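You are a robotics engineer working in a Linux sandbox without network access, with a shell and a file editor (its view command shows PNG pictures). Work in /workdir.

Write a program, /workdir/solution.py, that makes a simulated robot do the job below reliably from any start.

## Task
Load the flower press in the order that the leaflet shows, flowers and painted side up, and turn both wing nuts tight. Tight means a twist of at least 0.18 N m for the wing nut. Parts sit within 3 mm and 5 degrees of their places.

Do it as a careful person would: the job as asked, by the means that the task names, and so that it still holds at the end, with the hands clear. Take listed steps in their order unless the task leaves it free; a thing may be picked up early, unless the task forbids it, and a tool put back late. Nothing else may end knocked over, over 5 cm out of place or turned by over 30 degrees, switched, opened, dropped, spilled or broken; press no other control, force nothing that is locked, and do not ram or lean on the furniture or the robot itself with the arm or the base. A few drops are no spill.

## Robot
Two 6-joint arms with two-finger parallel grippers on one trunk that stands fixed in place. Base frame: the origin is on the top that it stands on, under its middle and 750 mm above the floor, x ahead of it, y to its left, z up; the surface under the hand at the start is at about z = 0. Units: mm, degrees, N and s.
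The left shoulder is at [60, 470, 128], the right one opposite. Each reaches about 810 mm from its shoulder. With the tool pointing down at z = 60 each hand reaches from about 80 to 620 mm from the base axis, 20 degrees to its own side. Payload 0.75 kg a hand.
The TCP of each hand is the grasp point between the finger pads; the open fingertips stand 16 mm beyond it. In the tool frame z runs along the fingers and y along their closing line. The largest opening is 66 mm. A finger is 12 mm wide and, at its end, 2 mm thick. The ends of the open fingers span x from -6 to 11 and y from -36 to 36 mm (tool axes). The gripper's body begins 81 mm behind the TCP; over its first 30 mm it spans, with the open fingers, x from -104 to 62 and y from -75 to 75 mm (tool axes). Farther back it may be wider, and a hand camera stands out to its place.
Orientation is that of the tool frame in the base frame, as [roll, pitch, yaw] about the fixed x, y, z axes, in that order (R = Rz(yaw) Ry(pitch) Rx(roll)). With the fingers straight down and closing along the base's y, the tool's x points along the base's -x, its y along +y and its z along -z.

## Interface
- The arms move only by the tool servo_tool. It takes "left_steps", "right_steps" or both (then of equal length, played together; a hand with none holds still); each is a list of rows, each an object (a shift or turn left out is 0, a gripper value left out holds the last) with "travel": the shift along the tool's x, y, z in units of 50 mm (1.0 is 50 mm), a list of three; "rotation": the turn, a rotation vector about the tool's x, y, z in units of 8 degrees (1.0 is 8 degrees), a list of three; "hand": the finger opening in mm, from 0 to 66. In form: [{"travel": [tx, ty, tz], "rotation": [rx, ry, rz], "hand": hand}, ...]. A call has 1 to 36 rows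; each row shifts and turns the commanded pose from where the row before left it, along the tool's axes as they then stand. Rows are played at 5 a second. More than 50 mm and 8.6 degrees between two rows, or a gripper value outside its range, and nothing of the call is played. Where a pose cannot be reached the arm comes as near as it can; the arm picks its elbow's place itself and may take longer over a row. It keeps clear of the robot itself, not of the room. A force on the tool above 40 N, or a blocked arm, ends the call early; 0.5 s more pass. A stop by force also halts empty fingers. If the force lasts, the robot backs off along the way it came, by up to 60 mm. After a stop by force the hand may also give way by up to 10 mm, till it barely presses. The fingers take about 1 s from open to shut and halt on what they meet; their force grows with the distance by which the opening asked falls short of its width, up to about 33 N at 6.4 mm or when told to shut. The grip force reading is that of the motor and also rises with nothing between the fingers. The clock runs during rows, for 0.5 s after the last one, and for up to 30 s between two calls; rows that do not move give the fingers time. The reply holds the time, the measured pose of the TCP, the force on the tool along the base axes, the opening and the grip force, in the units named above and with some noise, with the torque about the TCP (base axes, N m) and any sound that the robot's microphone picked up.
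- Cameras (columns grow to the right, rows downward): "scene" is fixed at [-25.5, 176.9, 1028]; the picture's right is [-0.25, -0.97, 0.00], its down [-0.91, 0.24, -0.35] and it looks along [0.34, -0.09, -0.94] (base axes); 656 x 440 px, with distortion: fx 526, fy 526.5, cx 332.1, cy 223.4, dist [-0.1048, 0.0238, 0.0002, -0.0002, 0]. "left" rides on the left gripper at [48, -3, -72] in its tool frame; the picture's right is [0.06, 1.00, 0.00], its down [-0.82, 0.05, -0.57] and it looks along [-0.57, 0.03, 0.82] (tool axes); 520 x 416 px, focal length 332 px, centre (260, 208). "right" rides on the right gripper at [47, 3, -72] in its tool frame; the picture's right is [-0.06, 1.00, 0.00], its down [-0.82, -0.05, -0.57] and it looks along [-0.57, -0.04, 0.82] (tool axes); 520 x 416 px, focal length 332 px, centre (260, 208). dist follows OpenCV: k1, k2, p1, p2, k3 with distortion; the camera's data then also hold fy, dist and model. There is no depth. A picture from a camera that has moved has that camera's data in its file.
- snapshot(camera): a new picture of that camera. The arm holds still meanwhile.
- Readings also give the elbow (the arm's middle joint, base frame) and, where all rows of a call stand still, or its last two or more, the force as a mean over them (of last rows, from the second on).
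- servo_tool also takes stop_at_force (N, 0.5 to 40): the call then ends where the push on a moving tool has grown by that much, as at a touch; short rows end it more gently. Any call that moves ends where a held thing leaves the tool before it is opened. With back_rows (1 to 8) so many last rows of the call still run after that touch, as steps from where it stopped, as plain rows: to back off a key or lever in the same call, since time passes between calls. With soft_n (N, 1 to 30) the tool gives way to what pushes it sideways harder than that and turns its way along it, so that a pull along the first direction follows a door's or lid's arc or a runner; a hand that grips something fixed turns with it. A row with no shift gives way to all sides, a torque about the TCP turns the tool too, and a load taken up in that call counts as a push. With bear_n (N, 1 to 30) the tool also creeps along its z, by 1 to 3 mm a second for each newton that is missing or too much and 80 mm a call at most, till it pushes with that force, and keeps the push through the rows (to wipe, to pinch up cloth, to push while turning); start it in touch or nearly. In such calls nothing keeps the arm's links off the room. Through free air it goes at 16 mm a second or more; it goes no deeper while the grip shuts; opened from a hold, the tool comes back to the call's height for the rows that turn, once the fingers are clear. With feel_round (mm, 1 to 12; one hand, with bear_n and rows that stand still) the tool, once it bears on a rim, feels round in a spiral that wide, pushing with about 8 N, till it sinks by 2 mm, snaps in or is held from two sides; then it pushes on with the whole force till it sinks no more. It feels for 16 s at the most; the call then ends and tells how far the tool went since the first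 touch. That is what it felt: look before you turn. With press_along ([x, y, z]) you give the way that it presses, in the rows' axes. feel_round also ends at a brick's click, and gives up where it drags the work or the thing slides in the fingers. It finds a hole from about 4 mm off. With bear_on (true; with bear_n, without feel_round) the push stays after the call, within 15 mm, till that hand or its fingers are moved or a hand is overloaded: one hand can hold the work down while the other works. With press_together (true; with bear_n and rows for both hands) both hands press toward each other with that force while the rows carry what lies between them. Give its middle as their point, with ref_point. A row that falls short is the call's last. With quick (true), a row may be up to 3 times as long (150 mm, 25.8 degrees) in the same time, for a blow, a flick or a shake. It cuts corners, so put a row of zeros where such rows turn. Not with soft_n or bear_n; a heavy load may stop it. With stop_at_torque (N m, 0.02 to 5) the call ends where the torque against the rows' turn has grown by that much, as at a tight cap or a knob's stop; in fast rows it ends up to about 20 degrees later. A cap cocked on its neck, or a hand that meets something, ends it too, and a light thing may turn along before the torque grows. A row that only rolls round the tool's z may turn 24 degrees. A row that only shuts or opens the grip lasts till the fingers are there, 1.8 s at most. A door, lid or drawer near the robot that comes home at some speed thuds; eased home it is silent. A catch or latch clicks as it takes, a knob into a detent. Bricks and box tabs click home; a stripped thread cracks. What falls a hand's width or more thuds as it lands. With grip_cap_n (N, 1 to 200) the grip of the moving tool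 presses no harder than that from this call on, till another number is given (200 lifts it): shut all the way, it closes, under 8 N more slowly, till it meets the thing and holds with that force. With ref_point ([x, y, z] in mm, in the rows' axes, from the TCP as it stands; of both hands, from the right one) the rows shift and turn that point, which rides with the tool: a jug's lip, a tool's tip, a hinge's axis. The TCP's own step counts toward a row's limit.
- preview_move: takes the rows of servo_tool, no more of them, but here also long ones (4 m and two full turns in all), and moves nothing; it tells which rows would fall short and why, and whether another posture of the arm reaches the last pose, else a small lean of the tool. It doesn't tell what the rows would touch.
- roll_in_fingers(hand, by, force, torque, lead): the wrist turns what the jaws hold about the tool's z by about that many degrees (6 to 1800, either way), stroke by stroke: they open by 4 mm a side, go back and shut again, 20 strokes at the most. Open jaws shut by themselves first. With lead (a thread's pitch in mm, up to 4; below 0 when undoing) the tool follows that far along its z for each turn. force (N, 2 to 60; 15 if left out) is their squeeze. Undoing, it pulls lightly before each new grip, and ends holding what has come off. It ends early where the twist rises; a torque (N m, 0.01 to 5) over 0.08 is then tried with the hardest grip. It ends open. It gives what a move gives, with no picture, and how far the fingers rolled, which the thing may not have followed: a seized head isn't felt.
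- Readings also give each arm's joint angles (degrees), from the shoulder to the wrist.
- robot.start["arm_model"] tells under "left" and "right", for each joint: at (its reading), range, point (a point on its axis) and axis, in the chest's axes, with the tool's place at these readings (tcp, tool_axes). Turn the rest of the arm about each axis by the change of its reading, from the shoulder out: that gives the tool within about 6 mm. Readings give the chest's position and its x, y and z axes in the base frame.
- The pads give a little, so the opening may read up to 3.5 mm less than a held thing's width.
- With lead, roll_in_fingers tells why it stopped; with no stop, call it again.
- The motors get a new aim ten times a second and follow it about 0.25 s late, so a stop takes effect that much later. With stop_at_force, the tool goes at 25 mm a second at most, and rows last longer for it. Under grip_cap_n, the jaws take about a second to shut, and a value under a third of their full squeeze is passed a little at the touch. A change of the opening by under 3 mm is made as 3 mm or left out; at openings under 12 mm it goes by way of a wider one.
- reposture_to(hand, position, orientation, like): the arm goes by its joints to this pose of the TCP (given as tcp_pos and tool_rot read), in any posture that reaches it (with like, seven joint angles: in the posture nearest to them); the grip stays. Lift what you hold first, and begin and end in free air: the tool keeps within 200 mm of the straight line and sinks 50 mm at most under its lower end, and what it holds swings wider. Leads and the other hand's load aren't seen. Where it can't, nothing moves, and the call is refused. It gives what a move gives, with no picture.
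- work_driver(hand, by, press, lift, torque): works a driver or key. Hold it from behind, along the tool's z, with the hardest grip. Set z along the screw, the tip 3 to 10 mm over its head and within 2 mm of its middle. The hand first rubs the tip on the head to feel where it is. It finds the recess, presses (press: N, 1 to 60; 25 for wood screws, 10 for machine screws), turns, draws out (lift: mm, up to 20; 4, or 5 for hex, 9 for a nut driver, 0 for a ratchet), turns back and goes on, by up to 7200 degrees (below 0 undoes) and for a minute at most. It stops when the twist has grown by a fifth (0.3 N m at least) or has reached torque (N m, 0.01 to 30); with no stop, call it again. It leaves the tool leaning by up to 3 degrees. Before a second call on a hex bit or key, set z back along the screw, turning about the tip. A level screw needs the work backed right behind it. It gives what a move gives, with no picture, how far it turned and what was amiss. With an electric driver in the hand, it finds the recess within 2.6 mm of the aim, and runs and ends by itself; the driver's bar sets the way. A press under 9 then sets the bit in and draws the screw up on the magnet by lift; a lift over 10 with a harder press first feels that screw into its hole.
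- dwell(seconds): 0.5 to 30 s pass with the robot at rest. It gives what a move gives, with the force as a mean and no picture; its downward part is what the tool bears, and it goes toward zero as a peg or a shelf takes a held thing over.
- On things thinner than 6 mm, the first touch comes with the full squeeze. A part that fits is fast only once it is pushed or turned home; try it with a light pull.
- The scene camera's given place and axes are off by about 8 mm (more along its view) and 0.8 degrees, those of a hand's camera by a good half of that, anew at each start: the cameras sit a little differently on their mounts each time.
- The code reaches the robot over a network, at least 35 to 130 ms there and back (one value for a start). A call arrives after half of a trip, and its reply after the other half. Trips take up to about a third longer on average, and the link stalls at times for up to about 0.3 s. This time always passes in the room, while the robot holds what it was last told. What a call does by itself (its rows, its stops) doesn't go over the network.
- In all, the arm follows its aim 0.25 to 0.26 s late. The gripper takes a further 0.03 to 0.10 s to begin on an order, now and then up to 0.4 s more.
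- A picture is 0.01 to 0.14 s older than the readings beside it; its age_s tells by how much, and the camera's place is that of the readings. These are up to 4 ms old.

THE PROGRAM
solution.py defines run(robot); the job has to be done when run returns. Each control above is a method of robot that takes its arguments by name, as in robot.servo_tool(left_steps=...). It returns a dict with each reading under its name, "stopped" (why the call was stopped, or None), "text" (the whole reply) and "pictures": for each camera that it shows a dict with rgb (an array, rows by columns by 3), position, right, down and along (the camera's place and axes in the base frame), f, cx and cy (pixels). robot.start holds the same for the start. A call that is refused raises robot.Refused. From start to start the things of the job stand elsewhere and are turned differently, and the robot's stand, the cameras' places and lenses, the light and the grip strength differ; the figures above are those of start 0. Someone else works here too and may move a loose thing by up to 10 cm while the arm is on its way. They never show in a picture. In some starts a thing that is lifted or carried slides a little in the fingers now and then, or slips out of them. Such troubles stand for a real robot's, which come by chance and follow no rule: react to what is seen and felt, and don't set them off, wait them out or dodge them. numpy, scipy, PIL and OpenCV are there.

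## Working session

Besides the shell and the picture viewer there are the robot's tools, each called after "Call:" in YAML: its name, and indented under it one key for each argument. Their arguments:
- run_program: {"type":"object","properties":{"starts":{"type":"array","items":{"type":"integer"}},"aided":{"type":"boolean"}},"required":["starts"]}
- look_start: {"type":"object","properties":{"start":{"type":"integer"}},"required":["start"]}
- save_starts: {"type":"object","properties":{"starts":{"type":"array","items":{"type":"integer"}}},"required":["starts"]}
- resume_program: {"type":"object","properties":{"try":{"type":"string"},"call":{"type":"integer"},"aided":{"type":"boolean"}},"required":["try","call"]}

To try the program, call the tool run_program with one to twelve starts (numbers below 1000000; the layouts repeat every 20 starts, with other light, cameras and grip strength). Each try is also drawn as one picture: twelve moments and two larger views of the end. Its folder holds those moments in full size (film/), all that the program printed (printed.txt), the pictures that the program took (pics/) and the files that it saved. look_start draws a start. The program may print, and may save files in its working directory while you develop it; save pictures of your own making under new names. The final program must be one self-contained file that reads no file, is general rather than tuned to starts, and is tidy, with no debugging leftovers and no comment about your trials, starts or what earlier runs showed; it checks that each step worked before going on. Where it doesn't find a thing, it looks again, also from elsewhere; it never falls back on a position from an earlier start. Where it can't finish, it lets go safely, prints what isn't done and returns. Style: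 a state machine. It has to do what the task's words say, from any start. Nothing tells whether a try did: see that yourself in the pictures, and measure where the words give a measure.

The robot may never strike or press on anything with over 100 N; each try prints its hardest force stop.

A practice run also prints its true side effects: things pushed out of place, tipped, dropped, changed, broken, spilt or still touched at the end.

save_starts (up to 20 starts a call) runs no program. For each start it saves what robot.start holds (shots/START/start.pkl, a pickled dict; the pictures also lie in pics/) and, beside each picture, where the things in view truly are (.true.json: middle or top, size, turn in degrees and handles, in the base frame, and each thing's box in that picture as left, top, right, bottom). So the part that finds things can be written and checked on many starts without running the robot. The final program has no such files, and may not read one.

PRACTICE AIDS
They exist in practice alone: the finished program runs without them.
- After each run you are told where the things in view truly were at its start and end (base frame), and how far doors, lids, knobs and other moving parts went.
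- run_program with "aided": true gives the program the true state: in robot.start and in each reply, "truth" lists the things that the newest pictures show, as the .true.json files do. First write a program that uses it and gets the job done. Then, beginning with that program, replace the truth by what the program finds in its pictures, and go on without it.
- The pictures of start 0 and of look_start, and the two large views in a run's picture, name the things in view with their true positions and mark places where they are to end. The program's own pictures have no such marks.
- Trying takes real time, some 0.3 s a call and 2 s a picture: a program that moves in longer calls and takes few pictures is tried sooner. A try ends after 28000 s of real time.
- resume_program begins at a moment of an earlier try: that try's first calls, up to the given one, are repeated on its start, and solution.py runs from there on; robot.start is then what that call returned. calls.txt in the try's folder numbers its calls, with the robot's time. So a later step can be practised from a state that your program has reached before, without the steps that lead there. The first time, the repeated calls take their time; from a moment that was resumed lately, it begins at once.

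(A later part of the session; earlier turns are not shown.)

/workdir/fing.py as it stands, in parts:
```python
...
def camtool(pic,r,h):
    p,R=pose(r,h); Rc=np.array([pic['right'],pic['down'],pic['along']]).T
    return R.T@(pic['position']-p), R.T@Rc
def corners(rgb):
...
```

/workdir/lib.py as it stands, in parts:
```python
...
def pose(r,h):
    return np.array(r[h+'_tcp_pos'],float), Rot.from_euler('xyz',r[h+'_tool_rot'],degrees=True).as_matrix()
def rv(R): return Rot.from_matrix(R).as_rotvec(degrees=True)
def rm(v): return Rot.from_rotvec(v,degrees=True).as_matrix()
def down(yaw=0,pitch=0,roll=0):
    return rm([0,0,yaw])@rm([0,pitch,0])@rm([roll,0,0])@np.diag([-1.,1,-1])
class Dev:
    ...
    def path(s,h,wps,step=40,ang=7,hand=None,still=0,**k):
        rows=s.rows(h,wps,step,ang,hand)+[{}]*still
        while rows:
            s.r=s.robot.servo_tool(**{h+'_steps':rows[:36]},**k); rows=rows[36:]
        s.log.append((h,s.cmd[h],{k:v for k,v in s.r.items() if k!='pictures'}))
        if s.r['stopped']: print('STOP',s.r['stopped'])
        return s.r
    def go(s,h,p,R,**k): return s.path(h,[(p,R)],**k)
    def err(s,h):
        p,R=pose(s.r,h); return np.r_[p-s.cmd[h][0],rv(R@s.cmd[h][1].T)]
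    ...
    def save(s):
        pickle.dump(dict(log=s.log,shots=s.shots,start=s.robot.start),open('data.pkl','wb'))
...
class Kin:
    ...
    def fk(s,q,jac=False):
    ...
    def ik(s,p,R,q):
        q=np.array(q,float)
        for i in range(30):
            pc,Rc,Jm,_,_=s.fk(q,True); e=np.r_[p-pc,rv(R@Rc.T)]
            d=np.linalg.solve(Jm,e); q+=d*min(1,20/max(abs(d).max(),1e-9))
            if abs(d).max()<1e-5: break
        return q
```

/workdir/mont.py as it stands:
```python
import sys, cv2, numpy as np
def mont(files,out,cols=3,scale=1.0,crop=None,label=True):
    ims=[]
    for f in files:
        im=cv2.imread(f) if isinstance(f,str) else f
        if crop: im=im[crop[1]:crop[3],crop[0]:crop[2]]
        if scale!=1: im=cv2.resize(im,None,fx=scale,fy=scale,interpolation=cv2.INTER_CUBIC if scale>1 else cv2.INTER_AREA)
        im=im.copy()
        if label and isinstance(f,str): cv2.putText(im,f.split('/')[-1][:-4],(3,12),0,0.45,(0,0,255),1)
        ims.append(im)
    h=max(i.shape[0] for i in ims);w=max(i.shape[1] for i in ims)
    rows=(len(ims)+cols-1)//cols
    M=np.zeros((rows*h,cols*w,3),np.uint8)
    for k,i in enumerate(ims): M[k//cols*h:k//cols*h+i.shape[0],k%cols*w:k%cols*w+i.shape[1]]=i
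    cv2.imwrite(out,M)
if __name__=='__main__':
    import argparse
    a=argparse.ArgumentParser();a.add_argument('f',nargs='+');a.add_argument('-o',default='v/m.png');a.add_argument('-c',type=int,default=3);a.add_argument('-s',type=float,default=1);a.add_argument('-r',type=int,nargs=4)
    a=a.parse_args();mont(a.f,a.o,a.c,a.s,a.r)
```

View /workdir/v/m.png

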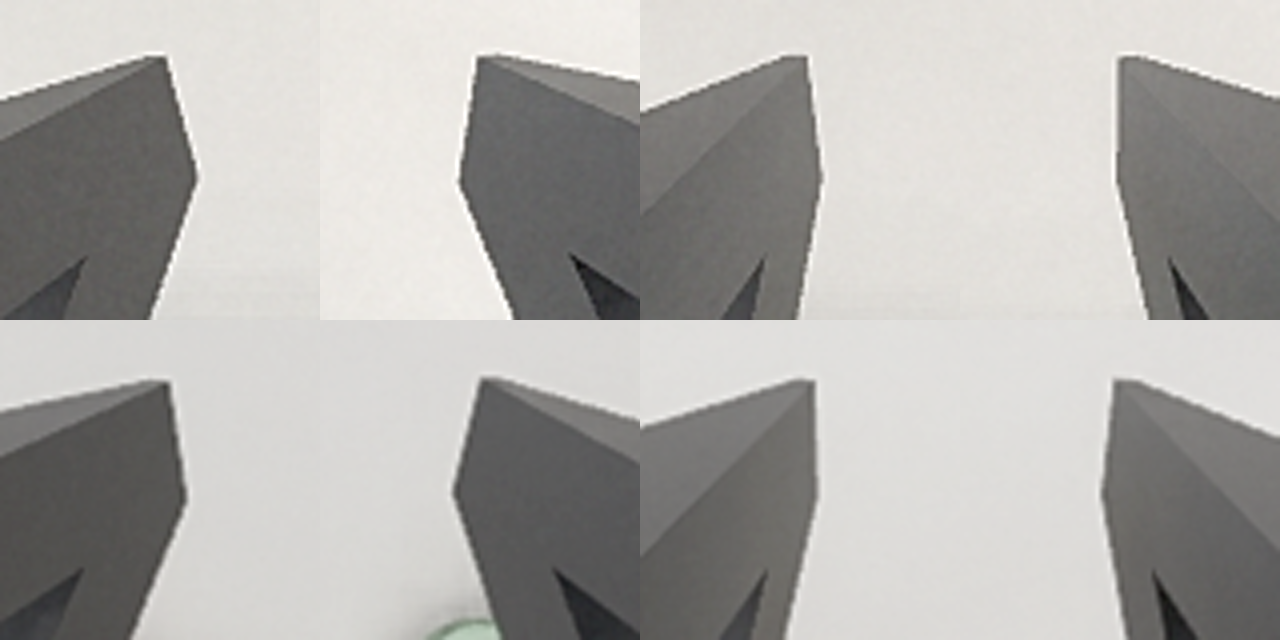

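View /workdir/v/l.png

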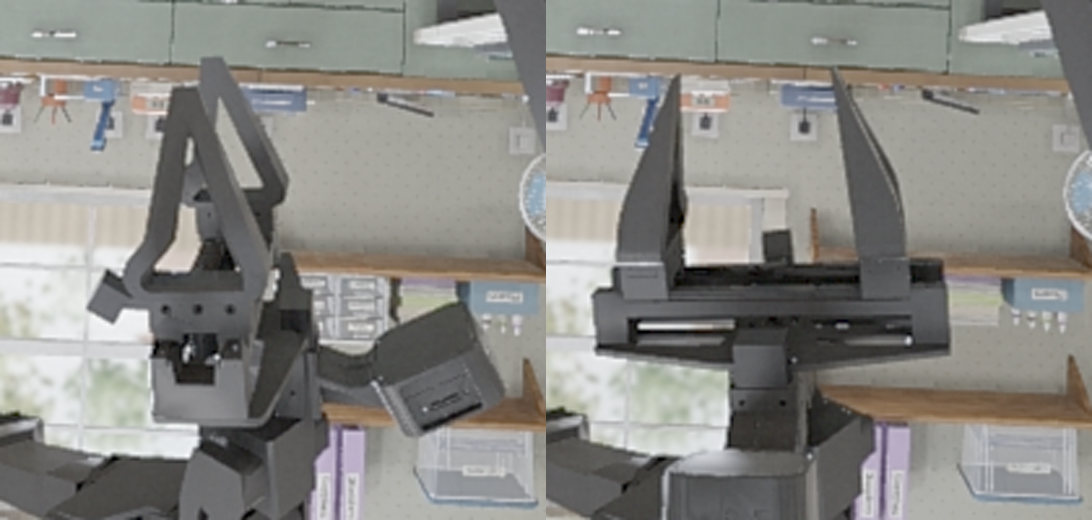

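```bash
cd /workdir; cat > vis0.py <<'EOF'
from lib import *
import cv2
F=332.;C=np.array([259.5,207.5])
def T(R,p):
    M=np.eye(4);M[:3,:3]=R;M[:3,3]=p;return M
def inv(M): return T(M[:3,:3].T,-M[:3,:3].T@M[:3,3])
def ap(M,P): return P@M[:3,:3].T+M[:3,3]
def dT(x): return T(rm(x[3:6]),x[:3])
def proj(Pc): return Pc[...,:2]/np.maximum(Pc[...,2:],1)*F+C
def camT(pic): return T(Rot.from_matrix(np.array([pic['right'],pic['down'],pic['along']]).T).as_matrix(),pic['position'])
def rrect(L,W,r,step=4):
    P=[];N=[]
    for s in(1,-1):
        x=np.arange(-L/2+r+1,L/2-r,step);x-=x.mean();P.append(np.c_[x,x*0+s*W/2]);N.append(np.tile([0,s],(len(x),1)))
        y=np.arange(-W/2+r+1,W/2-r,step/2);y-=y.mean();P.append(np.c_[y*0+s*L/2,y]);N.append(np.tile([s,0],(len(y),1)))
    return np.vstack(P),np.vstack(N).astype(float)
def slab(eye,L,W,H,r):
    """top at z=0"""
    P,N=rrect(L,W,r); near=((eye[:2]-P)*N).sum(1)>0
    return np.c_[P,-H*near],np.c_[N,N[:,0]*0],np.c_[-N[:,1],N[:,0],N[:,0]*0]
def ring(c,r,n=12):
    a=np.arange(n)*2*np.pi/n;N=np.c_[np.cos(a),np.sin(a),a*0]
    return c+r*N,N,np.c_[-N[:,1],N[:,0],a*0]
def rod(eye,c,r,z0,z1,step=3):
    d=eye[:2]-c[:2];D=np.linalg.norm(d);a0=np.arctan2(d[1],d[0]);b=np.arccos(min(r/D,1))
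    z=np.arange(z0,z1,step);P=[];N=[]
    for a in(a0+b,a0-b):
        n=np.array([np.cos(a),np.sin(a),0]);P.append(np.c_[np.tile(c[:2]+r*n[:2],(len(z),1)),z]);N.append(np.tile(n,(len(z),1)))
    P=np.vstack(P);return P,np.vstack(N),np.tile([0,0,1.],(len(P),1))
def cat(*a): return tuple(np.vstack(x) for x in zip(*a))
def plate(eye,H=4,hx=70,hr=3.5,L=170,W=52): return cat(slab(eye,L,W,H,5),ring(np.array([hx,0,0]),hr),ring(np.array([-hx,0,0]),hr))
def base(eye,H=14,bx=70,br=3,L=210,W=84,top=81): return cat(slab(eye,L,W,H,4),rod(eye,np.array([bx,0]),br,4,top-H-1),rod(eye,np.array([-bx,0]),br,4,top-H-1))
class View:
    def __init__(s,pic):
        s.rgb=pic['rgb'];s.T=camT(pic)
        lab=cv2.cvtColor(s.rgb.astype(np.float32)/255,cv2.COLOR_RGB2Lab);lab[...,0]*=.6
        s.lab=cv2.GaussianBlur(lab,(0,0),.7)
        g=cv2.GaussianBlur(s.rgb.max(2),(0,0),1);m=(g<85).astype(np.uint8);m[:115]=0
        m=cv2.morphologyEx(m,cv2.MORPH_OPEN,np.ones((9,9),np.uint8))
        s.bad=cv2.dilate(m,np.ones((15,15),np.uint8))
    def ok(s,uv):
        i=np.round(uv).astype(int);ok=(i[...,0]>3)&(i[...,0]<516)&(i[...,1]>3)&(i[...,1]<412)
        return ok&(s.bad[np.clip(i[...,1],0,415),np.clip(i[...,0],0,519)]==0)
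    def sample(s,uv): return cv2.remap(s.lab,uv[...,0].astype(np.float32),uv[...,1].astype(np.float32),cv2.INTER_LINEAR,borderMode=cv2.BORDER_REPLICATE)
    def edges(s,uv,n,L):
        t=np.arange(-L-1,L+1.01,.5);tg=n[:,::-1]*[1,-1]
        pr=sum(s.sample(uv[:,None]+t[:,None]*n[:,None]+k*tg[:,None]) for k in(-1,0,1))/3
        g=np.linalg.norm(pr[:,2:]-pr[:,:-2],axis=2);t=t[1:-1]
        pk=(g[:,1:-1]>=g[:,2:])&(g[:,1:-1]>=g[:,:-2])
        sc=pk*g[:,1:-1]*np.exp(-.5*(t[1:-1]/L)**2);i=sc.argmax(1)+1;k=np.arange(len(i))
        a,b,c=g[k,i-1],g[k,i],g[k,i+1]
        return t[i]+.25*(a-c)/np.minimum(a-2*b+c,-1e-6),sc.max(1)
def img_edges(M,P,N,Tg):
    Pc=ap(M,P);uv=proj(Pc);t=proj(ap(M,P+.1*Tg))-uv;n=t[:,::-1]*[1,-1];n/=np.linalg.norm(n,axis=1)[:,None]+1e-12
    n*=np.sign(((proj(ap(M,P+.1*N))-uv)*n).sum(1))[:,None]
    return uv,n,Pc[:,2]>20
def shift_search(v,uv,n,rad=44):
    g=np.arange(-rad,rad+1,2.);S=np.stack(np.meshgrid(g,g),-1).reshape(-1,2)
    q=uv[None]+S[:,None];d=np.linalg.norm(v.sample(q+1.5*n)-v.sample(q-1.5*n),axis=2)
    sc=(np.minimum(d,12)*v.ok(q)).sum(1);return S[sc.argmax()]
def fit_cam(v,objs,Tc,sched=(10,6,4,2.5,2,2)):
    for L in sched:
        E=[]
        for k,(To,fn) in enumerate(objs):
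            P,N,Tg=fn(ap(inv(To),Tc[:3,3]));uv,n,fr=img_edges(inv(Tc)@To,P,N,Tg);ok=fr&v.ok(uv)
            if ok.sum()<3: continue
            d,g=v.edges(uv[ok],n[ok],L);good=g>1.5
            idx=np.nonzero(ok)[0][good]
            E.append((k,idx,ap(To,P[idx]),uv[idx]+d[good,None]*n[idx],n[idx]))
        if not E: return Tc,[],9,None
        Pw,tg,n=[np.vstack([e[i] for e in E]) for i in(2,3,4)]
        res=lambda Tc:((proj(ap(inv(Tc),Pw))-tg)*n).sum(1)
        for it in range(4):
            r=res(Tc);Jm=np.stack([(res(Tc@dT(e*.01))-r)/.01 for e in np.eye(6)],1)
            w=1/(1+(r/(L/4))**2)**2;H=Jm.T@(Jm*w[:,None])+np.diag([1e-3]*3+[1e-2]*3)
            Tc=Tc@dT(-np.linalg.solve(H,Jm.T@(w*r)))
    r=res(Tc);return Tc,E,np.median(abs(r)),H
def draw(v,objs,Tc):
    im=cv2.resize(v.rgb[...,::-1],None,fx=1,fy=1).copy()
    for To,fn in objs:
        P,N,Tg=fn(ap(inv(To),Tc[:3,3]));uv,n,fr=img_edges(inv(Tc)@To,P,N,Tg)
        for u in uv[fr&v.ok(uv)]: im[int(round(u[1])),int(round(u[0]))]=(0,0,255)
    return im
EOF
cat > cal1.py <<'EOF'
from vis0 import *
from mont import mont
import sys
for st in (0,3,6):
    d=pickle.load(open(f'runs/005_start{st}/data.pkl','rb'))
    th={}
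    for s in d['shots']:
        for t in s['truth']: th[(t['name'],tuple(t['centre']))]=t
    objs=[];names=[]
    for t in th.values():
        if t['size'][0]==170: objs.append((T(rm([0,0,t['yaw']]),t['centre'][:2]+[t['foot_top_z'][1]]),(lambda e,H=t['size'][2]:plate(e,H))));names.append(t['size'][2])
        if t['size'][0]==210: objs.append((T(rm([0,0,t['yaw']]),t['centre'][:2]+[14]),base));names.append('base')
    ims=[];out=[]
    for s in d['shots']:
        if s['tag'] not in('tray','base'): continue
        v=View(s['pic']);Tc=v.T
        U=[img_edges(inv(Tc)@To,*fn(ap(inv(To),Tc[:3,3]))) for To,fn in objs]
        uv=np.vstack([u[0][u[2]] for u in U]);n=np.vstack([u[1][u[2]] for u in U])
        k=(abs(uv-C)<[300,250]).all(1);sh=shift_search(v,uv[k],n[k])
        Tc=Tc@dT(np.r_[0,0,0,np.degrees(sh[1]/F),-np.degrees(sh[0]/F),0])
        Tc,E,e,H=fit_cam(v,objs,Tc,(16,12,10,8,6,4,2.5,2,2))
        out.append(dict(s=s,Tc=Tc,E=E,e=e,H=H))
        if st==6: print(s['cam'],s['tag'],sh,Tc[:3,3]-v.T[:3,3],rv(Tc[:3,:3]@v.T[:3,:3].T),round(e,2),sum(len(x[1]) for x in E)) if len(out)%3==0 else 0
        ims.append(draw(v,objs,Tc))
    print([round(float(o['e']),2) for o in out])
    pickle.dump(dict(objs=[o[0] for o in objs],names=names,out=out,start=d['start']),open(f'cal{st}.pkl','wb'))
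mont(ims[2::11],'v/m.png',3)
EOF
python3 cal1.py
```

```text
[0.23, 0.72, 0.68, 0.28, 0.67, 0.62, 0.61, 0.85, 0.56, 0.42, 0.19, 0.27, 0.28, 0.26, 0.76, 0.32, 0.29, 0.63, 0.5, 0.56, 0.65, 0.44, 0.5, 0.25, 0.32, 0.11, 0.47, 0.56, 0.76, 0.81, 0.6, 0.63, 0.4, 0.46, 0.19, 0.49, 0.32, 0.33, 0.33, 0.17, 0.1, 0.46, 0.03, 0.46, 0.29, 0.25, 0.35, 0.2, 0.2, 0.23, 0.56, 0.38, 0.46, 0.62, 0.21, 0.21, 0.34, 0.31, 0.72, 0.31, 0.52, 0.13, 0.19, 0.35]
[0.27, 0.26, 0.29, 0.23, 0.16, 0.31, 0.38, 0.53, 0.34, 1.02, 0.44, 0.18, 0.19, 0.45, 0.35, 0.33, 0.5, 0.14, 0.27, 0.29, 0.36, 0.22, 0.26, 0.21, 0.15, 0.23, 0.18, 0.22, 0.24, 0.29, 0.21, 0.31, 0.2, 0.21, 0.15, 0.13, 0.22, 0.21, 0.2, 0.1, 0.1, 0.2, 0.15, 0.18, 0.32, 0.26, 0.26, 0.34, 0.23, 0.17, 0.21, 0.21, 0.2, 0.2, 0.25, 0.2, 0.14, 0.23, 0.36, 0.19, 0.34, 0.31, 0.18, 0.23]
right tray [ -4. -14.] [-1.88 -7.92  0.21] [ 0.62 -2.04  1.48] 0.32 219
right tray [  0. -12.] [ 4.03 -1.38  0.47] [-0.46 -0.57  0.73] 0.12 198
right tray [  2. -12.] [4.7  2.13 0.6 ] [-0.53 -0.61  0.77] 0.26 151
right tray [  2. -12.] [ 1.36  1.52 -0.11] [ 0.44 -1.54  1.02] 0.28 379
right tray [  4. -10.] [-1.75  8.42  0.37] [-0.62 -1.83  0.73] 0.25 242
right base [ -2. -12.] [2.48 5.06 1.76] [ 0.61 -0.07  0.96] 0.32 270
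right base [-2. -6.] [0.57 4.36 1.26] [ 0.25 -1.51  0.74] 0.33 565
right base [-4. -8.] [11.09  0.24  2.24] [0.63 0.12 1.42] 0.35 348
right base [  0. -12.] [ 5.92 -4.   -0.72] [ 0.76 -0.98  0.8 ] 0.26 229
right base [-6. -8.] [ 6.77 -1.68  0.79] [ 0.04 -0.26  1.15] 0.14 217
left tray [-2. -2.] [ 4.5   5.53 11.12] [-2.68  1.72  0.2 ] 0.09 170
left tray [6. 2.] [ 7.59  6.06 10.99] [-2.91  1.95 -0.12] 0.21 297
left tray [-4.  6.] [-0.63 12.12  1.7 ] [-2.57  1.04 -0.73] 0.39 210
left tray [10.  2.] [3.39 3.27 8.11] [-2.04  2.18 -0.13] 0.17 355
left tray [ 2. 10.] [ -0.88 -11.92   9.94] [2.84 1.88 1.76] 0.34 199
left tray [  8. -14.] [4.51 2.95 6.92] [-1.38  2.62  0.39] 0.24 322
left base [ 12. -24.] [  6.13   5.72 -38.15] [-10.4    0.98  -1.74] 0.67 227
left base [2. 0.] [15.95  9.96 13.73] [-1.03  4.5  -1.42] 0.34 402
left base [-8.  0.] [16.9   9.55 15.36] [-0.5   4.12 -1.69] 0.2 262
left base [-6.  0.] [ 9.52 11.13 15.52] [-1.06  3.77 -1.02] 0.11 227
left base [-14.   6.] [12.22 12.42 14.17] [-1.93  3.09 -1.09] 0.11 201
[0.31, 0.31, 0.32, 0.29, 0.27, 0.12, 0.26, 0.19, 0.26, 0.24, 0.26, 0.28, 0.3, 0.36, 0.25, 0.29, 0.2, 0.32, 0.31, 0.25, 0.33, 0.24, 0.43, 0.35, 0.14, 0.15, 0.26, 0.21, 0.12, 0.14, 0.13, 0.13, 0.09, 0.11, 0.12, 0.21, 0.24, 0.28, 0.39, 0.37, 0.5, 0.17, 0.08, 0.16, 0.34, 0.29, 0.37, 0.24, 0.36, 0.47, 0.67, 0.33, 0.22, 0.34, 0.13, 0.28, 0.2, 0.2, 0.11, 0.11, 0.12, 0.18, 0.11, 0.18]
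```

View /workdir/v/m.png

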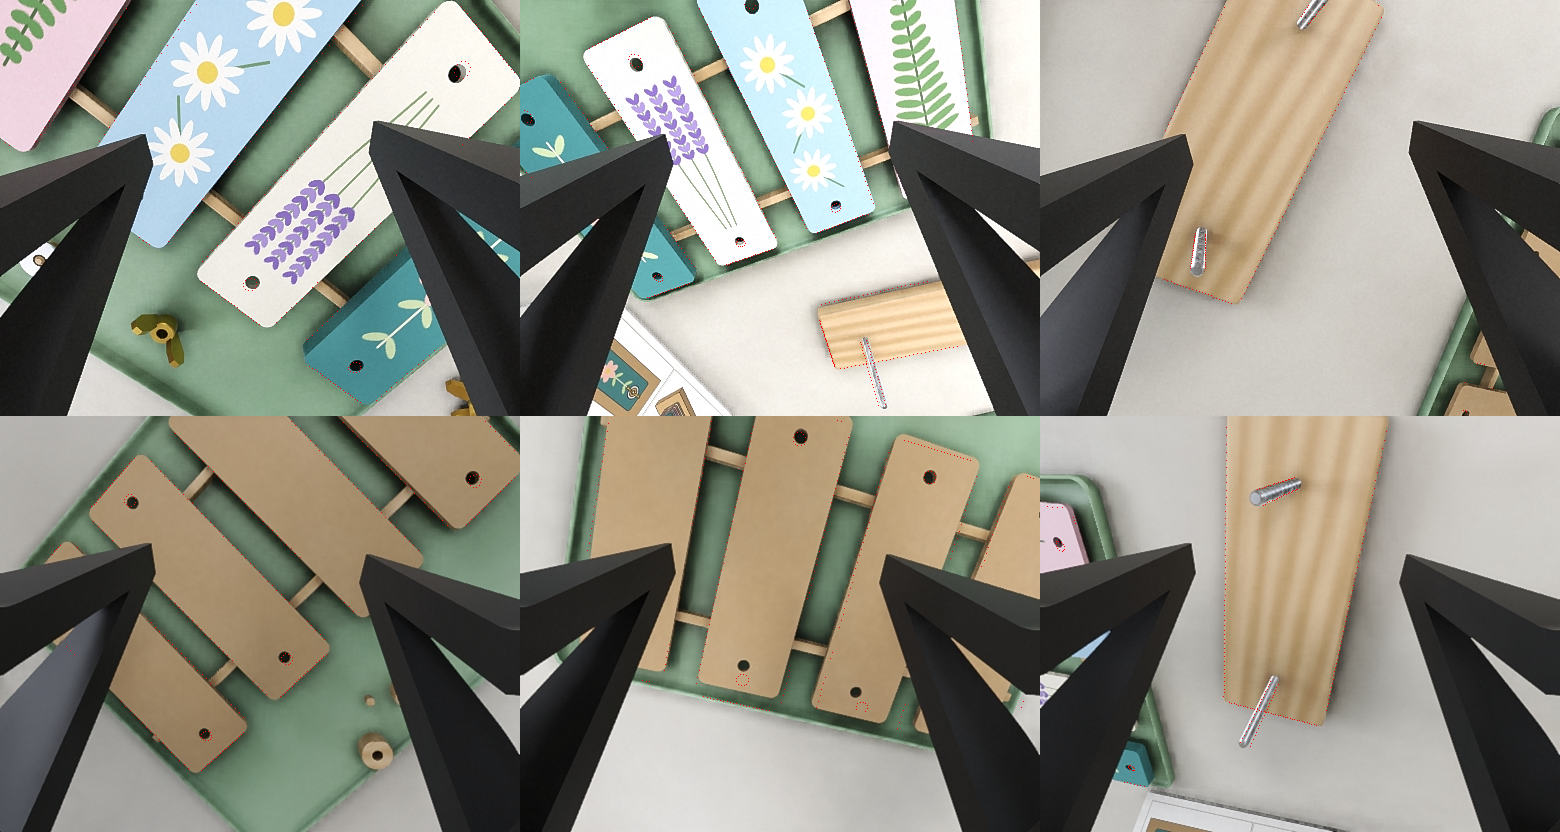

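```bash
cd /workdir; cat > cal2.py <<'EOF'
from vis0 import *
import sys
dims=dict(hx=68,hr=3.5,H=14,bx=68,br=3,L=170,W=52,BL=210,BW=84)
def mk(n,D): return (lambda e:base(e,D['H'],D['bx'],D['br'],D['BL'],D['BW'])) if n=='base' else (lambda e:plate(e,n,D['hx'],D['hr'],D['L'],D['W']))
for st in map(int,sys.argv[1:]):
    d=pickle.load(open(f'cal{st}.pkl','rb'));O=d['objs'];N=d['names'];out=d['out']
    V=[View(o['s']['pic']) for o in out];Tc=[o['Tc'] for o in out];D=dict(dims);keys=['hx','hr','H','bx','br','W','BL','BW']
    for it,L in enumerate((6,4,3,2.5,2,2)):
        objs=[(To,mk(n,D)) for To,n in zip(O,N)]
        no=len(O)*4+len(keys);H=np.zeros((no,no));g=np.zeros(no);es=[]
        for i,v in enumerate(V):
            if it==1 and out[i]['e']>.35:
                ref=[j for j in np.argsort([abs(j-i) for j in range(len(V))]) if out[j]['e']<.3 and out[j]['s']['cam']==out[i]['s']['cam']][0]
                t2,E,e,_=fit_cam(v,objs,v.T@inv(V[ref].T)@Tc[ref],(16,12,8,6,4,3,2))
                if e<out[i]['e']: Tc[i]=t2
            Tc[i],E,e,Hc=fit_cam(v,objs,Tc[i],(L,L));out[i].update(Tc=Tc[i],e=e,H=Hc,E=E);es.append(e)
            if not E: continue
            rows=[];rs=[]
            for k,idx,Pw,tg,n in E:
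                eye=ap(inv(O[k]),Tc[i][:3,3]);P0=mk(N[k],D)(eye)[0]
                f=lambda M,P=P0:((proj(ap(M,P[idx]))-tg)*n).sum(1)
                r=f(inv(Tc[i])@O[k]);Jm=np.zeros((len(r),no+6))
                for a,ax in enumerate((0,1,5,2)): Jm[:,4*k+a]=(f(inv(Tc[i])@O[k]@dT(np.eye(6)[ax]*.01))-r)/.01
                for a,key in enumerate(keys):
                    P=mk(N[k],{**D,key:D[key]+.001})(eye)[0]
                    if len(P)==len(P0): Jm[:,4*len(O)+a]=(f(inv(Tc[i])@O[k],P)-r)/.001
                for a in range(6): Jm[:,no+a]=(f(inv(Tc[i]@dT(np.eye(6)[a]*.01))@O[k])-r)/.01
                rows.append(Jm);rs.append(r)
            Jm=np.vstack(rows);r=np.concatenate(rs);w=1/(1+(r/(L/4))**2)**2
            A=Jm.T@(Jm*w[:,None])+np.eye(no+6)*1e-4;b=Jm.T@(w*r);S=A[:no,no:]@np.linalg.inv(A[no:,no:])
            H+=A[:no,:no]-S@A[no:,:no];g+=b[:no]-S@b[no:]
        pri=np.array([[1,1,1,1 if n=='base' else 1e6] for n in N]).ravel()
        x=-np.linalg.solve(H+np.diag(np.r_[pri,np.ones(len(keys))*5]),g)
        for k in range(len(O)): O[k]=O[k]@dT(np.array([x[4*k],x[4*k+1],x[4*k+3],0,0,x[4*k+2]]))
        for a,key in enumerate(keys): D[key]+=x[4*len(O)+a]
    print(st,{k:round(float(v),2) for k,v in D.items()},'base z',O[N.index('base')][2,3],np.percentile(es,[10,50,90,100]))
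    d['objs']=O;pickle.dump(d,open(f'calb{st}.pkl','wb'))
EOF
python3 cal2.py 0 3 6
```

```text
0 {'hx': 67.82, 'hr': 3.47, 'H': 10.4, 'bx': 67.64, 'br': 2.93, 'L': 170.0, 'W': 52.11, 'BL': 208.67, 'BW': 83.28} base z 13.909281631333993 [0.09 0.16 0.39 0.78]
3 {'hx': 67.83, 'hr': 3.54, 'H': 10.41, 'bx': 67.97, 'br': 2.9, 'L': 170.0, 'W': 52.1, 'BL': 209.06, 'BW': 83.29} base z 14.212256585160752 [0.08 0.13 0.18 0.24]
6 {'hx': 67.9, 'hr': 3.62, 'H': 10.85, 'bx': 67.55, 'br': 2.84, 'L': 170.0, 'W': 52.1, 'BL': 208.87, 'BW': 83.42} base z 14.311370327610213 [0.08 0.11 0.14 0.21]
```

```bash
cd /workdir; cat > cal3.py <<'EOF'
from vis0 import *
from scipy.optimize import least_squares
import sys
def mount(start,h): return inv(T(*pose(start,h)[::-1]))@camT(start['pictures'][h])
def feats(K,q):
    p,R,Jm,A,Pt=K.fk(q,True); g=np.array([0,0,-1.])
    coms=[(Pt[1]*.5+Pt[2]*.5,1,.8),(Pt[2]*.4+Pt[3]*.6,2,.35),(Pt[4]*.6+Pt[3]*.4,3,.3),(p-R[:,2]*140-R[:,0]*10,5,.9)]
    return np.array([sum(m*9.81e-3*A[j]@np.cross(c-Pt[j],g) for c,l,m in coms if l>=j) for j in range(6)])
for st in (0,3,6):
  d=pickle.load(open(f'calb{st}.pkl','rb'))
  for h in('right','left'):
    K=Kin(d['start'],h);M=mount(d['start'],h)
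    obs=[o for o in d['out'] if o['s']['cam']==h and o['e']<.25 and sum(len(x[1]) for x in o['E'])>130]
    Q=[]
    for o in obs:
        Tt=camT(o['s']['pic'])@inv(M);Q.append(K.ik(Tt[:3,3],Tt[:3,:3],np.array(o['s']['r'][h+'_joint angles'])[J]))
    Fe=[feats(K,q) for q in Q]
    Ls=[np.linalg.cholesky(np.linalg.inv(np.linalg.inv(o['H'])*1.0+np.diag([.1**2]*3+[.03**2]*3))).T for o in obs]
    def errs(x,mode):
        E=[]
        for o,q,f in zip(obs,Q,Fe):
            dq=x[:6]+0
            if mode>=1: dq=dq+x[12:18]*f
            if mode>=2: dq=dq+x[18:24]*np.tanh(f/.05)
            if mode>=3: dq=dq+x[24:30]*(q-K.q0)/100
            p,R=K.fk(q+dq);e=inv(o['Tc'])@dT(np.r_[x[30:32],x[32],0,0,0])@T(R,p)@M@dT(x[6:12]);E.append(np.r_[e[:3,3],rv(e[:3,:3])])
        return np.array(E)
    sig=np.r_[[3]*6,[5]*3,[.5]*3,[.3,.3,.5,2,2,2],[.5]*6,[1]*6,1,1,.5]
    for mode in range(4):
        s=least_squares(lambda x:np.r_[np.concatenate([L@e for L,e in zip(Ls,errs(x,mode))]),x/sig],np.zeros(33),loss='soft_l1')
        E=errs(s.x,mode);x=s.x
        print(st,h,len(obs),'mode',mode,'cost',round(s.cost),'med',np.median(abs(E),0),'off',x[:6],*(['mnt',x[6:12]] if mode==0 else ['k',x[12:18]] if mode==1 else ['bl',x[18:24]] if mode==2 else ['sc',x[24:30]]))
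EOF
python3 cal3.py
```

```text
0 right 23 mode 0 cost 802 med [0.34 0.5  0.41 0.08 0.1  0.05] off [ 0.72  0.42 -1.01 -2.32  3.05 -4.15] mnt [-5.53  1.46 -3.61 -0.29 -0.09 -0.11]
0 right 23 mode 1 cost 788 med [0.37 0.51 0.47 0.09 0.12 0.04] off [ 0.84  0.14 -0.13 -2.26  3.15 -4.03] k [ 0.    0.02 -0.23  2.12  1.33  0.95]
0 right 23 mode 2 cost 780 med [0.52 0.4  0.42 0.09 0.14 0.04] off [ 0.78  0.3  -0.81 -2.29  3.13 -4.09] bl [-0.    0.01 -0.02  0.05 -0.24  0.13]
0 right 23 mode 3 cost 733 med [0.36 0.3  0.32 0.11 0.09 0.04] off [ 0.44  6.56 -2.72 -2.31  2.32 -4.45] sc [-0.54  6.76 -1.1  -0.26 -0.68 -0.12]
0 left 23 mode 0 cost 158 med [0.43 0.33 0.16 0.07 0.1  0.08] off [ 1.06  0.75 -0.75 -3.9  -0.07  1.1 ] mnt [-0.15 -0.63 13.98  0.27 -0.2  -0.18]
0 left 23 mode 1 cost 137 med [0.51 0.28 0.19 0.05 0.09 0.1 ] off [ 1.05  0.31 -0.74 -3.79 -0.09  1.  ] k [-0.    0.03  0.03  1.19  0.68  7.85]
0 left 23 mode 2 cost 133 med [0.52 0.28 0.19 0.05 0.08 0.09] off [ 1.05  0.3  -0.71 -3.78 -0.08  0.98] bl [ 0.    0.01 -0.02 -0.02 -0.02  0.48]
0 left 23 mode 3 cost 116 med [0.37 0.3  0.2  0.04 0.09 0.07] off [ 1.1   1.04 -0.95 -3.8  -0.47  1.05] sc [-0.59  0.23  0.01  0.77  0.39 -0.09]
3 right 32 mode 0 cost 248 med [0.58 0.4  0.26 0.09 0.16 0.09] off [-0.21  0.19 -0.01  1.26  1.67  1.21] mnt [-1.95 -2.38 -9.42  0.26 -0.27 -0.11]
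3 right 32 mode 1 cost 183 med [0.48 0.37 0.15 0.03 0.11 0.06] off [-0.2  -0.48 -0.42  1.22  1.64  1.22] k [-0.    0.06  0.17  0.37 -0.19  0.14]
3 right 32 mode 2 cost 180 med [0.49 0.34 0.17 0.04 0.11 0.06] off [-0.22 -0.45 -0.51  1.21  1.65  1.21] bl [-0.   -0.01 -0.01 -0.   -0.11  0.03]
3 right 32 mode 3 cost 163 med [0.37 0.37 0.13 0.05 0.12 0.04] off [-0.42 -0.53  0.45  1.17  1.69  1.04] sc [ 0.24 -0.88 -0.77 -0.13 -0.32  0.06]
3 left 32 mode 0 cost 263 med [0.34 0.41 0.12 0.09 0.07 0.1 ] off [ 0.28 -0.48  0.28 -1.03  0.21 -0.6 ] mnt [-0.11 -2.93  3.07 -0.53 -0.01  0.02]
3 left 32 mode 1 cost 240 med [0.22 0.32 0.2  0.06 0.04 0.06] off [ 0.31 -0.12  0.55 -1.05  0.29 -0.6 ] k [ 0.   -0.03 -0.12 -0.04 -0.18  3.19]
3 left 32 mode 2 cost 238 med [0.22 0.33 0.21 0.06 0.04 0.05] off [ 0.31 -0.11  0.54 -1.04  0.29 -0.61] bl [-0.   -0.    0.01  0.03  0.    0.21]
3 left 32 mode 3 cost 210 med [0.23 0.26 0.16 0.06 0.06 0.02] off [ 0.36  0.51  0.48 -1.01 -0.02 -0.54] sc [-0.65 -0.01 -0.06  0.05  0.07 -0.04]
6 right 32 mode 0 cost 222 med [0.36 0.42 0.24 0.1  0.1  0.06] off [ 0.17  0.47 -0.21 -0.86 -0.6  -0.91] mnt [ 0.66  5.02 -3.44 -0.41 -0.14 -0.14]
6 right 32 mode 1 cost 193 med [0.29 0.47 0.22 0.1  0.08 0.06] off [ 0.23 -0.17 -0.07 -0.78 -0.61 -0.86] k [ 0.    0.04  0.04  1.22  0.09 -1.15]
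6 right 32 mode 2 cost 184 med [0.31 0.38 0.21 0.09 0.09 0.07] off [ 0.25 -0.14 -0.3  -0.78 -0.62 -0.84] bl [ 0.   -0.   -0.01  0.04 -0.26 -0.1 ]
6 right 32 mode 3 cost 169 med [0.37 0.5  0.17 0.09 0.1  0.06] off [ 0.1   0.2  -0.11 -0.83 -0.66 -1.03] sc [ 0.25 -0.01 -0.39  1.11 -0.05 -0.05]
6 left 30 mode 0 cost 524 med [1.38 0.89 0.47 0.17 0.34 0.12] off [-0.85 -1.03  0.25  2.52  1.9  -1.55] mnt [ 1.03  7.13 -7.67  0.72 -0.16 -0.07]
6 left 30 mode 1 cost 424 med [0.99 0.69 0.52 0.14 0.19 0.09] off [-0.74 -0.4   2.01  2.68  1.77 -1.47] k [-0.   -0.05 -0.49  2.13  0.1   2.55]
6 left 30 mode 2 cost 423 med [0.98 0.69 0.52 0.14 0.2  0.09] off [-0.74 -0.4   1.99  2.68  1.79 -1.48] bl [-0.   -0.01  0.05 -0.02  0.03  0.19]
6 left 30 mode 3 cost 405 med [0.85 0.76 0.63 0.15 0.21 0.05] off [-0.8   0.14  2.12  2.69  1.5  -1.56] sc [-0.34 -0.28 -0.48 -0.3  -0.46 -0.14]
```

```bash
cd /workdir; python3 -c "
from lib import *
d=pickle.load(open('runs/003_start0/data.pkl','rb'))
K=Kin(d['start'],'right');h='right'
Lg=[];Tq=[];E=[]
for i,(h,cmd,r) in enumerate(d['log']):
    qr=np.array(r['right_joint angles'])[J]
    qm=K.ik(*pose(r,h),qr); qc=K.ik(*cmd,qr); Jm=K.fk(qm,True)[2]
    tau=-(Jm[:3].T@np.array(r[h+'_wrist_force'])*180/np.pi/1000+Jm[3:].T@np.array(r[h+'_wrist_torque']))
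    Lg.append(qc-qm);Tq.append(tau);E.append(cmd[0]-pose(r,h)[0])
    if i<12 or 17<i<26 or 34<i<42 or 52<i<62: print(i,'lag',qc-qm,'tau',tau,'err',E[-1])
Lg=np.array(Lg);Tq=np.array(Tq)
for j in range(6):
    k=np.polyfit(Lg[:,j],Tq[:,j],1);print(j,k,np.std(Tq[:,j]-np.polyval(k,Lg[:,j])),Tq[:,j].min(),Tq[:,j].max())
d=pickle.load(open('runs/004_start0/data.pkl','rb'));prev=None
for i,(h,cmd,r) in enumerate(d['log'][:85]):
    qr=np.array(r['right_joint angles'])[J]
    qm=K.ik(*pose(r,h),qr);Jm=K.fk(qm,True)[2]
    tau=-(Jm[:3].T@np.array(r[h+'_wrist_force'])*180/np.pi/1000+Jm[3:].T@np.array(r[h+'_wrist_torque']))
    if i>70: print(i,'moved',qm-prev,pose(r,h)[0]-pp,'tau',tau)
    prev=qm;pp=pose(r,h)[0]
"
```

```text
0 lag [-0.02  0.15  0.1   0.07 -0.55  0.27] tau [-0.27 -0.56 -2.2  -0.2  -1.64  0.02] err [ 0.7  1.3 -1.7]
1 lag [-0.04  0.13  0.14  0.1  -0.44  0.15] tau [-0.04 -0.29 -1.94 -0.1  -1.58 -0.03] err [ 0.4  0.8 -1.8]
2 lag [-0.15  0.23 -0.02  0.14 -0.25  0.03] tau [-0.09  0.17 -1.48 -0.11 -1.45 -0.02] err [ 1.1  0.4 -1.8]
3 lag [-0.25  0.3  -0.15  0.14 -0.18 -0.07] tau [-0.46 -0.03 -1.3  -0.29 -1.19 -0.03] err [ 2.   0.3 -1.7]
4 lag [-0.22  0.42 -0.34  0.14 -0.11 -0.15] tau [ 0.09 -0.74 -2.61 -0.08 -1.7  -0.04] err [ 2.1  0.9 -1.7]
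5 lag [-0.3   0.56 -0.55  0.09  0.04 -0.21] tau [ 0.12 -0.45 -2.26  0.02 -1.57  0.01] err [ 3.   0.8 -1.8]
6 lag [-0.24  0.67 -0.69  0.12  0.21 -0.16] tau [ 0.26 -0.67 -2.75 -0.02 -1.8  -0.05] err [ 2.5  1.1 -2. ]
7 lag [-0.18  0.37 -0.11  0.12 -0.07 -0.1 ] tau [-0.28 -0.89 -2.79 -0.22 -1.63 -0.01] err [ 1.3  0.  -2.5]
8 lag [-0.08  0.23  0.11  0.12 -0.15  0.  ] tau [ 0.   -0.63 -1.85 -0.1  -1.1  -0.03] err [ 0.2 -0.1 -2.5]
9 lag [ 0.04  0.11  0.29  0.12 -0.21  0.12] tau [ 0.01  0.36 -0.55 -0.04 -0.66 -0.02] err [-0.9 -0.1 -2.4]
10 lag [ 0.11  0.04  0.34  0.12 -0.19  0.19] tau [0.15 0.72 1.14 0.01 0.49 0.  ] err [-1.6  0.  -2.1]
11 lag [ 0.15 -0.03  0.39  0.12 -0.18  0.23] tau [ 0.16  0.46  0.24  0.04 -0.05 -0.  ] err [-2.  -0.1 -1.8]
18 lag [-0.05 -0.39 -0.23  0.21  0.27 -0.09] tau [-0.08 -1.56 -2.03 -0.06 -0.67 -0.01] err [-0.2  0.3  4.4]
19 lag [ 0.01 -0.21 -0.17  0.19  0.26 -0.02] tau [ 0.18 -1.15 -2.29  0.02 -1.09  0.03] err [-0.7  0.3  2.6]
20 lag [ 0.1  -0.08  0.05  0.14 -0.01  0.07] tau [ 0.01 -0.58 -1.9  -0.08 -1.04 -0.03] err [-1.2  0.5  0.4]
21 lag [ 0.12  0.11  0.02  0.18 -0.03  0.19] tau [ 0.17 -0.7  -2.59  0.02 -1.55 -0.01] err [-1.4  0.8 -1. ]
22 lag [0.18 0.13 0.01 0.12 0.04 0.26] tau [ 0.44 -0.66 -2.74  0.12 -1.76 -0.01] err [-1.8  0.8 -1.2]
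23 lag [ 0.11  0.36 -0.33  0.21  0.21  0.17] tau [ 0.01 -0.35 -2.33 -0.03 -1.54 -0.02] err [-1.1  1.4 -1.3]
24 lag [ 0.15  0.26 -0.19  0.12  0.12  0.23] tau [ 0.17 -0.99 -2.78  0.04 -1.61 -0.01] err [-1.3  1.2 -1.2]
25 lag [0.09 0.08 0.1  0.12 0.   0.17] tau [ 0.35  0.3  -0.2   0.13 -0.26 -0.  ] err [-1.3  0.2 -1.2]
35 lag [ 0.04  0.23 -0.33  0.18  0.2   0.1 ] tau [-0.03 -0.7  -2.32 -0.06 -1.32 -0.01] err [-0.4  1.1 -0.2]
36 lag [ 0.03  0.07  0.04  0.18 -0.01  0.1 ] tau [-0.01 -0.62 -2.5  -0.06 -1.52 -0.  ] err [-0.8  0.3 -0.8]
37 lag [ 0.01  0.05  0.05  0.23 -0.09  0.07] tau [-0.01 -0.83 -2.22 -0.04 -1.19 -0.01] err [-0.7  0.5 -0.7]
38 lag [ 0.05  0.03 -0.07  0.14  0.    0.12] tau [ 0.01 -0.74 -2.08 -0.08 -1.12 -0.02] err [-0.6  0.7  0.1]
39 lag [ 0.02  0.   -0.16  0.19  0.03  0.08] tau [-0.15 -1.22 -2.42 -0.05 -1.16  0.01] err [-0.4  0.9  0.8]
40 lag [ 0.03 -0.05 -0.38  0.15  0.18  0.1 ] tau [ 0.24 -0.88 -1.58  0.11 -0.63 -0.01] err [-0.1  1.3  2.4]
41 lag [ 0.   -0.13 -0.54  0.21  0.33  0.07] tau [ 0.44 -1.37 -1.96  0.17 -0.74  0.01] err [0.  1.4 3.9]
53 lag [-0.04  0.05 -0.33  0.23  0.3  -0.28] tau [ 0.38 -1.4  -2.35  0.12 -1.03 -0.01] err [-0.2  0.6  1.3]
54 lag [-0.02 -0.02  0.02  0.05 -0.1  -0.03] tau [-0.11 -0.86 -2.39  0.01 -1.31 -0.03] err [0.1 0.2 0. ]
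55 lag [-0.02 -0.09  0.18  0.11 -0.26 -0.24] tau [ 0.07 -0.57 -2.04 -0.12 -1.24 -0.06] err [-0.1  0.2 -0.2]
56 lag [-0.05 -0.06  0.15  0.19 -0.21 -0.48] tau [ 0.14 -1.09 -2.26 -0.03 -1.16 -0.02] err [-0.2  0.2 -0.3]
57 lag [-0.04 -0.08  0.19  0.19 -0.23 -0.28] tau [ 0.18 -0.22 -1.48 -0.03 -1.1  -0.01] err [-0.3  0.1 -0.3]
58 lag [-0.1  -0.07  0.18  0.28 -0.17 -0.35] tau [-0.21 -0.11 -1.45 -0.2  -1.02 -0.01] err [-0.2 -0.1 -0.3]
59 lag [-0.05 -0.09  0.22  0.05 -0.22  0.14] tau [ 0.04 -0.03 -1.32  0.15 -0.94  0.04] err [ 0.1 -0.3 -0.4]
60 lag [-0.08 -0.07  0.16  0.14 -0.13  0.2 ] tau [ 0.06 -0.47 -0.76 -0.07 -0.39 -0.05] err [ 0.  -0.3 -0.3]
61 lag [-0.07 -0.13  0.27  0.19 -0.26 -0.1 ] tau [ 0.    0.22 -0.14 -0.08 -0.2  -0.01] err [-0.2 -0.2 -0.3]
0 [0.12 0.07] 0.23736409860370153 -0.57913 0.6616499999999997
1 [-0.15 -0.21] 0.6855873298635642 -1.5605256627630784 1.4296895376444592
2 [ 4.65 -0.84] 1.2762708263148004 -2.8179087671442717 3.4119803207656516
3 [-0.18  0.02] 0.10232299423056435 -0.29014108756309065 0.1958911400837987
4 [-2.23 -0.39] 1.2019222472944049 -2.1433906802133817 2.536842592683127
5 [ 0.04 -0.01] 0.021935577624522366 -0.060283711693220304 0.040166561796952674
71 moved [-0.02 -0.01  0.01  0.04  0.14 -0.04] [-0.2 -0.5  0.1] tau [ 0.13  0.7   1.48  0.08  0.68 -0.01]
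72 moved [ 0.03  0.01  0.14 -0.05 -0.06  0.05] [-0.3 -0.3 -0.8] tau [-0.12  0.17  2.12 -0.03  1.39  0.01]
73 moved [-0.04 -0.08  0.2   0.05 -0.2   0.06] [ 0.  -0.2 -0.4] tau [-0.31  0.15  1.21 -0.13  0.77  0.01]
74 moved [ 0.02 -0.02  0.08 -0.04  0.04  0.23] [-0.3 -0.4 -0.2] tau [-0.36 -0.23  0.67 -0.16  0.54  0.02]
75 moved [-0.    0.   -0.02  0.01  0.03  0.19] [0.  0.  0.1] tau [-0.09  0.03  1.26 -0.03  0.88 -0.03]
76 moved [-0.    0.   -0.02  0.01  0.03  0.19] [0.  0.  0.1] tau [ 0.22  0.01  0.56  0.08  0.35 -0.01]
77 moved [ 0.02 -0.02  0.03 -0.07 -0.05  0.34] [0.1 0.  0. ] tau [-0.03  0.49  0.98 -0.    0.45 -0.01]
78 moved [-0.04 -0.04  0.13  0.09 -0.04 -0.06] [-0.2 -0.4 -0.3] tau [-0.22  0.59  2.36 -0.07  1.4  -0.01]
79 moved [ 0.03  0.06  0.14 -0.05 -0.11  0.04] [-0.2 -0.2 -1.2] tau [ 0.1   0.75  2.55  0.07  1.43 -0.01]
80 moved [-0.01 -0.02  0.02 -0.    0.01 -0.01] [ 0.  -0.1  0.1] tau [-0.45  0.22  1.41 -0.14  0.93 -0.01]
81 moved [-0.01 -0.08  0.35 -0.   -0.27  0.01] [-0.3 -0.6 -1.1] tau [-0.49  0.47  2.08 -0.19  1.21  0.  ]
82 moved [ 0.03  0.04  0.07 -0.03  0.09 -0.26] [-0.5 -0.5 -0.7] tau [-0.26  0.41  2.6  -0.08  1.68  0.05]
83 moved [-0.02 -0.05  0.24  0.03 -0.06 -0.12] [-0.4 -0.8 -0.8] tau [ 0.04 -0.02  0.73 -0.01  0.67 -0.  ]
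84 moved [ 0.01 -0.01  0.   -0.02  0.   -0.29] [0.  0.  0.1] tau [-0.23  0.05  0.93 -0.09  0.62  0.02]
```

```bash
cd /workdir; cat > solution.py <<'EOF'
import sys; sys.path.insert(0,'/workdir')
from lib import *
def run(robot):
    D=Dev(robot); h='right'; K=Kin(robot.start,h)
    out=open('out.txt','w')
    def pr(*a): print(*a,file=out,flush=True)
    P=np.array([300,-60,120.]);R=down()
    def lag(): 
        q=K.ik(*pose(D.r,h),np.array(D.r[h+'_joint angles'])[J]); return K.ik(*D.cmd[h],q)-q
    for d in ([0,0,25],[0,0,-25],[20,20,0],[-20,-20,0]):
        D.go(h,P+d,R);D.go(h,P,R,step=8); pr('from',d,D.err(h)[:3],lag())
        for n in (1,4,10,30):
            D.path(h,[],still=n); pr('   still',n,D.err(h)[:3],lag(),D.r[h+'_wrist_force'])
        for k in range(3):
            D.path(h,[(P,down(.5)),(P,R)]); pr('   yaw',D.err(h)[:3],lag(),D.r[h+'_wrist_force'])
    D.r=robot.dwell(seconds=10);pr('dwell',D.err(h)[:3],lag())
    D.go(h,[250,-60,60],R)
    D.go(h,[180,-60,40],R,hand=0)
    D.go(h,[180,-60,0],R,step=4,stop_at_force=6);pr(D.r['text'],D.cmd[h][0])
    D.cmd[h]=pose(D.r,h)
    D.go(h,D.cmd[h][0]+[0,0,30],D.cmd[h][1],still=3);pr('after',D.err(h)[:3],lag(),D.r[h+'_wrist_force'])
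    D.go(h,[180,-60,24],R)
    D.path(h,[],still=10,bear_n=3);pr(D.r['text'],D.cmd[h][0])
    D.cmd[h]=pose(D.r,h)
    D.go(h,D.cmd[h][0]+[0,0,30],D.cmd[h][1],still=3);pr('after',D.err(h)[:3],lag(),D.r[h+'_wrist_force'])
    D.save()
EOF
```

```text
(no output)
```

Call:
run_program:
  starts: [0]
  aided: true

```text
start 0: the program ran to its end; ended at 89 s after 44 calls; force stops 0; side effects: none; picture: runs/006_start0/film.png
truly, at the start (base frame, mm): flower press base middle [343.0, -36.0, 41.0], turned 4.0 degrees; corrugated card middle [241.0, 291.0, 16.0], turned -84.0 degrees; lavender blotter middle [395.0, -220.0, 16.0], turned -91.0 degrees; corrugated card middle [315.0, 297.0, 16.0], turned -85.0 degrees; fern blotter middle [245.0, -220.0, 16.0], turned -90.0 degrees; corrugated card middle [391.0, 304.0, 16.0], turned -86.0 degrees; daisy blotter middle [319.0, -220.0, 16.0], turned -89.0 degrees; corrugated card middle [464.0, 310.0, 16.0], turned -87.0 degrees; painted top board middle [469.0, -220.0, 19.0], turned -90.0 degrees; bobbin spacer middle [344.0, 447.0, 12.0], turned -91.0 degrees; washer middle [247.0, -350.0, 15.0], turned -90.0 degrees; bobbin spacer middle [390.0, 429.0, 12.0], turned 105.0 degrees; washer middle [302.0, -350.0, 15.0], turned -90.0 degrees; wing nut middle [356.0, -377.0, 12.0], turned -28.0 degrees; wing nut middle [549.0, -217.0, 6.0], turned 83.0 degrees; blotter tray middle [357.0, -255.0, 9.0], turned -90.0 degrees
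truly, at the end (base frame, mm): flower press base middle [343.0, -36.0, 41.0], turned 4.0 degrees; corrugated card middle [241.0, 291.0, 16.0], turned -84.0 degrees; lavender blotter middle [395.0, -220.0, 16.0], turned -91.0 degrees; corrugated card middle [315.0, 297.0, 16.0], turned -85.0 degrees; fern blotter middle [245.0, -220.0, 16.0], turned -90.0 degrees; corrugated card middle [391.0, 304.0, 16.0], turned -86.0 degrees; daisy blotter middle [319.0, -220.0, 16.0], turned -89.0 degrees; corrugated card middle [464.0, 310.0, 16.0], turned -87.0 degrees; painted top board middle [469.0, -220.0, 19.0], turned -90.0 degrees; bobbin spacer middle [344.0, 447.0, 12.0], turned -91.0 degrees; washer middle [247.0, -350.0, 15.0], turned -90.0 degrees; bobbin spacer middle [390.0, 429.0, 12.0], turned 105.0 degrees; washer middle [302.0, -350.0, 15.0], turned -90.0 degrees; wing nut middle [356.0, -377.0, 12.0], turned -28.0 degrees; wing nut middle [549.0, -217.0, 6.0], turned 83.0 degrees; blotter tray middle [357.0, -255.0, 9.0], turned -90.0 degrees
STOP stopped in row 10 (right hand): the force on the tool changed by as much as was asked; the commanded pose now lies on the row's line, as far along as the tool got
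```

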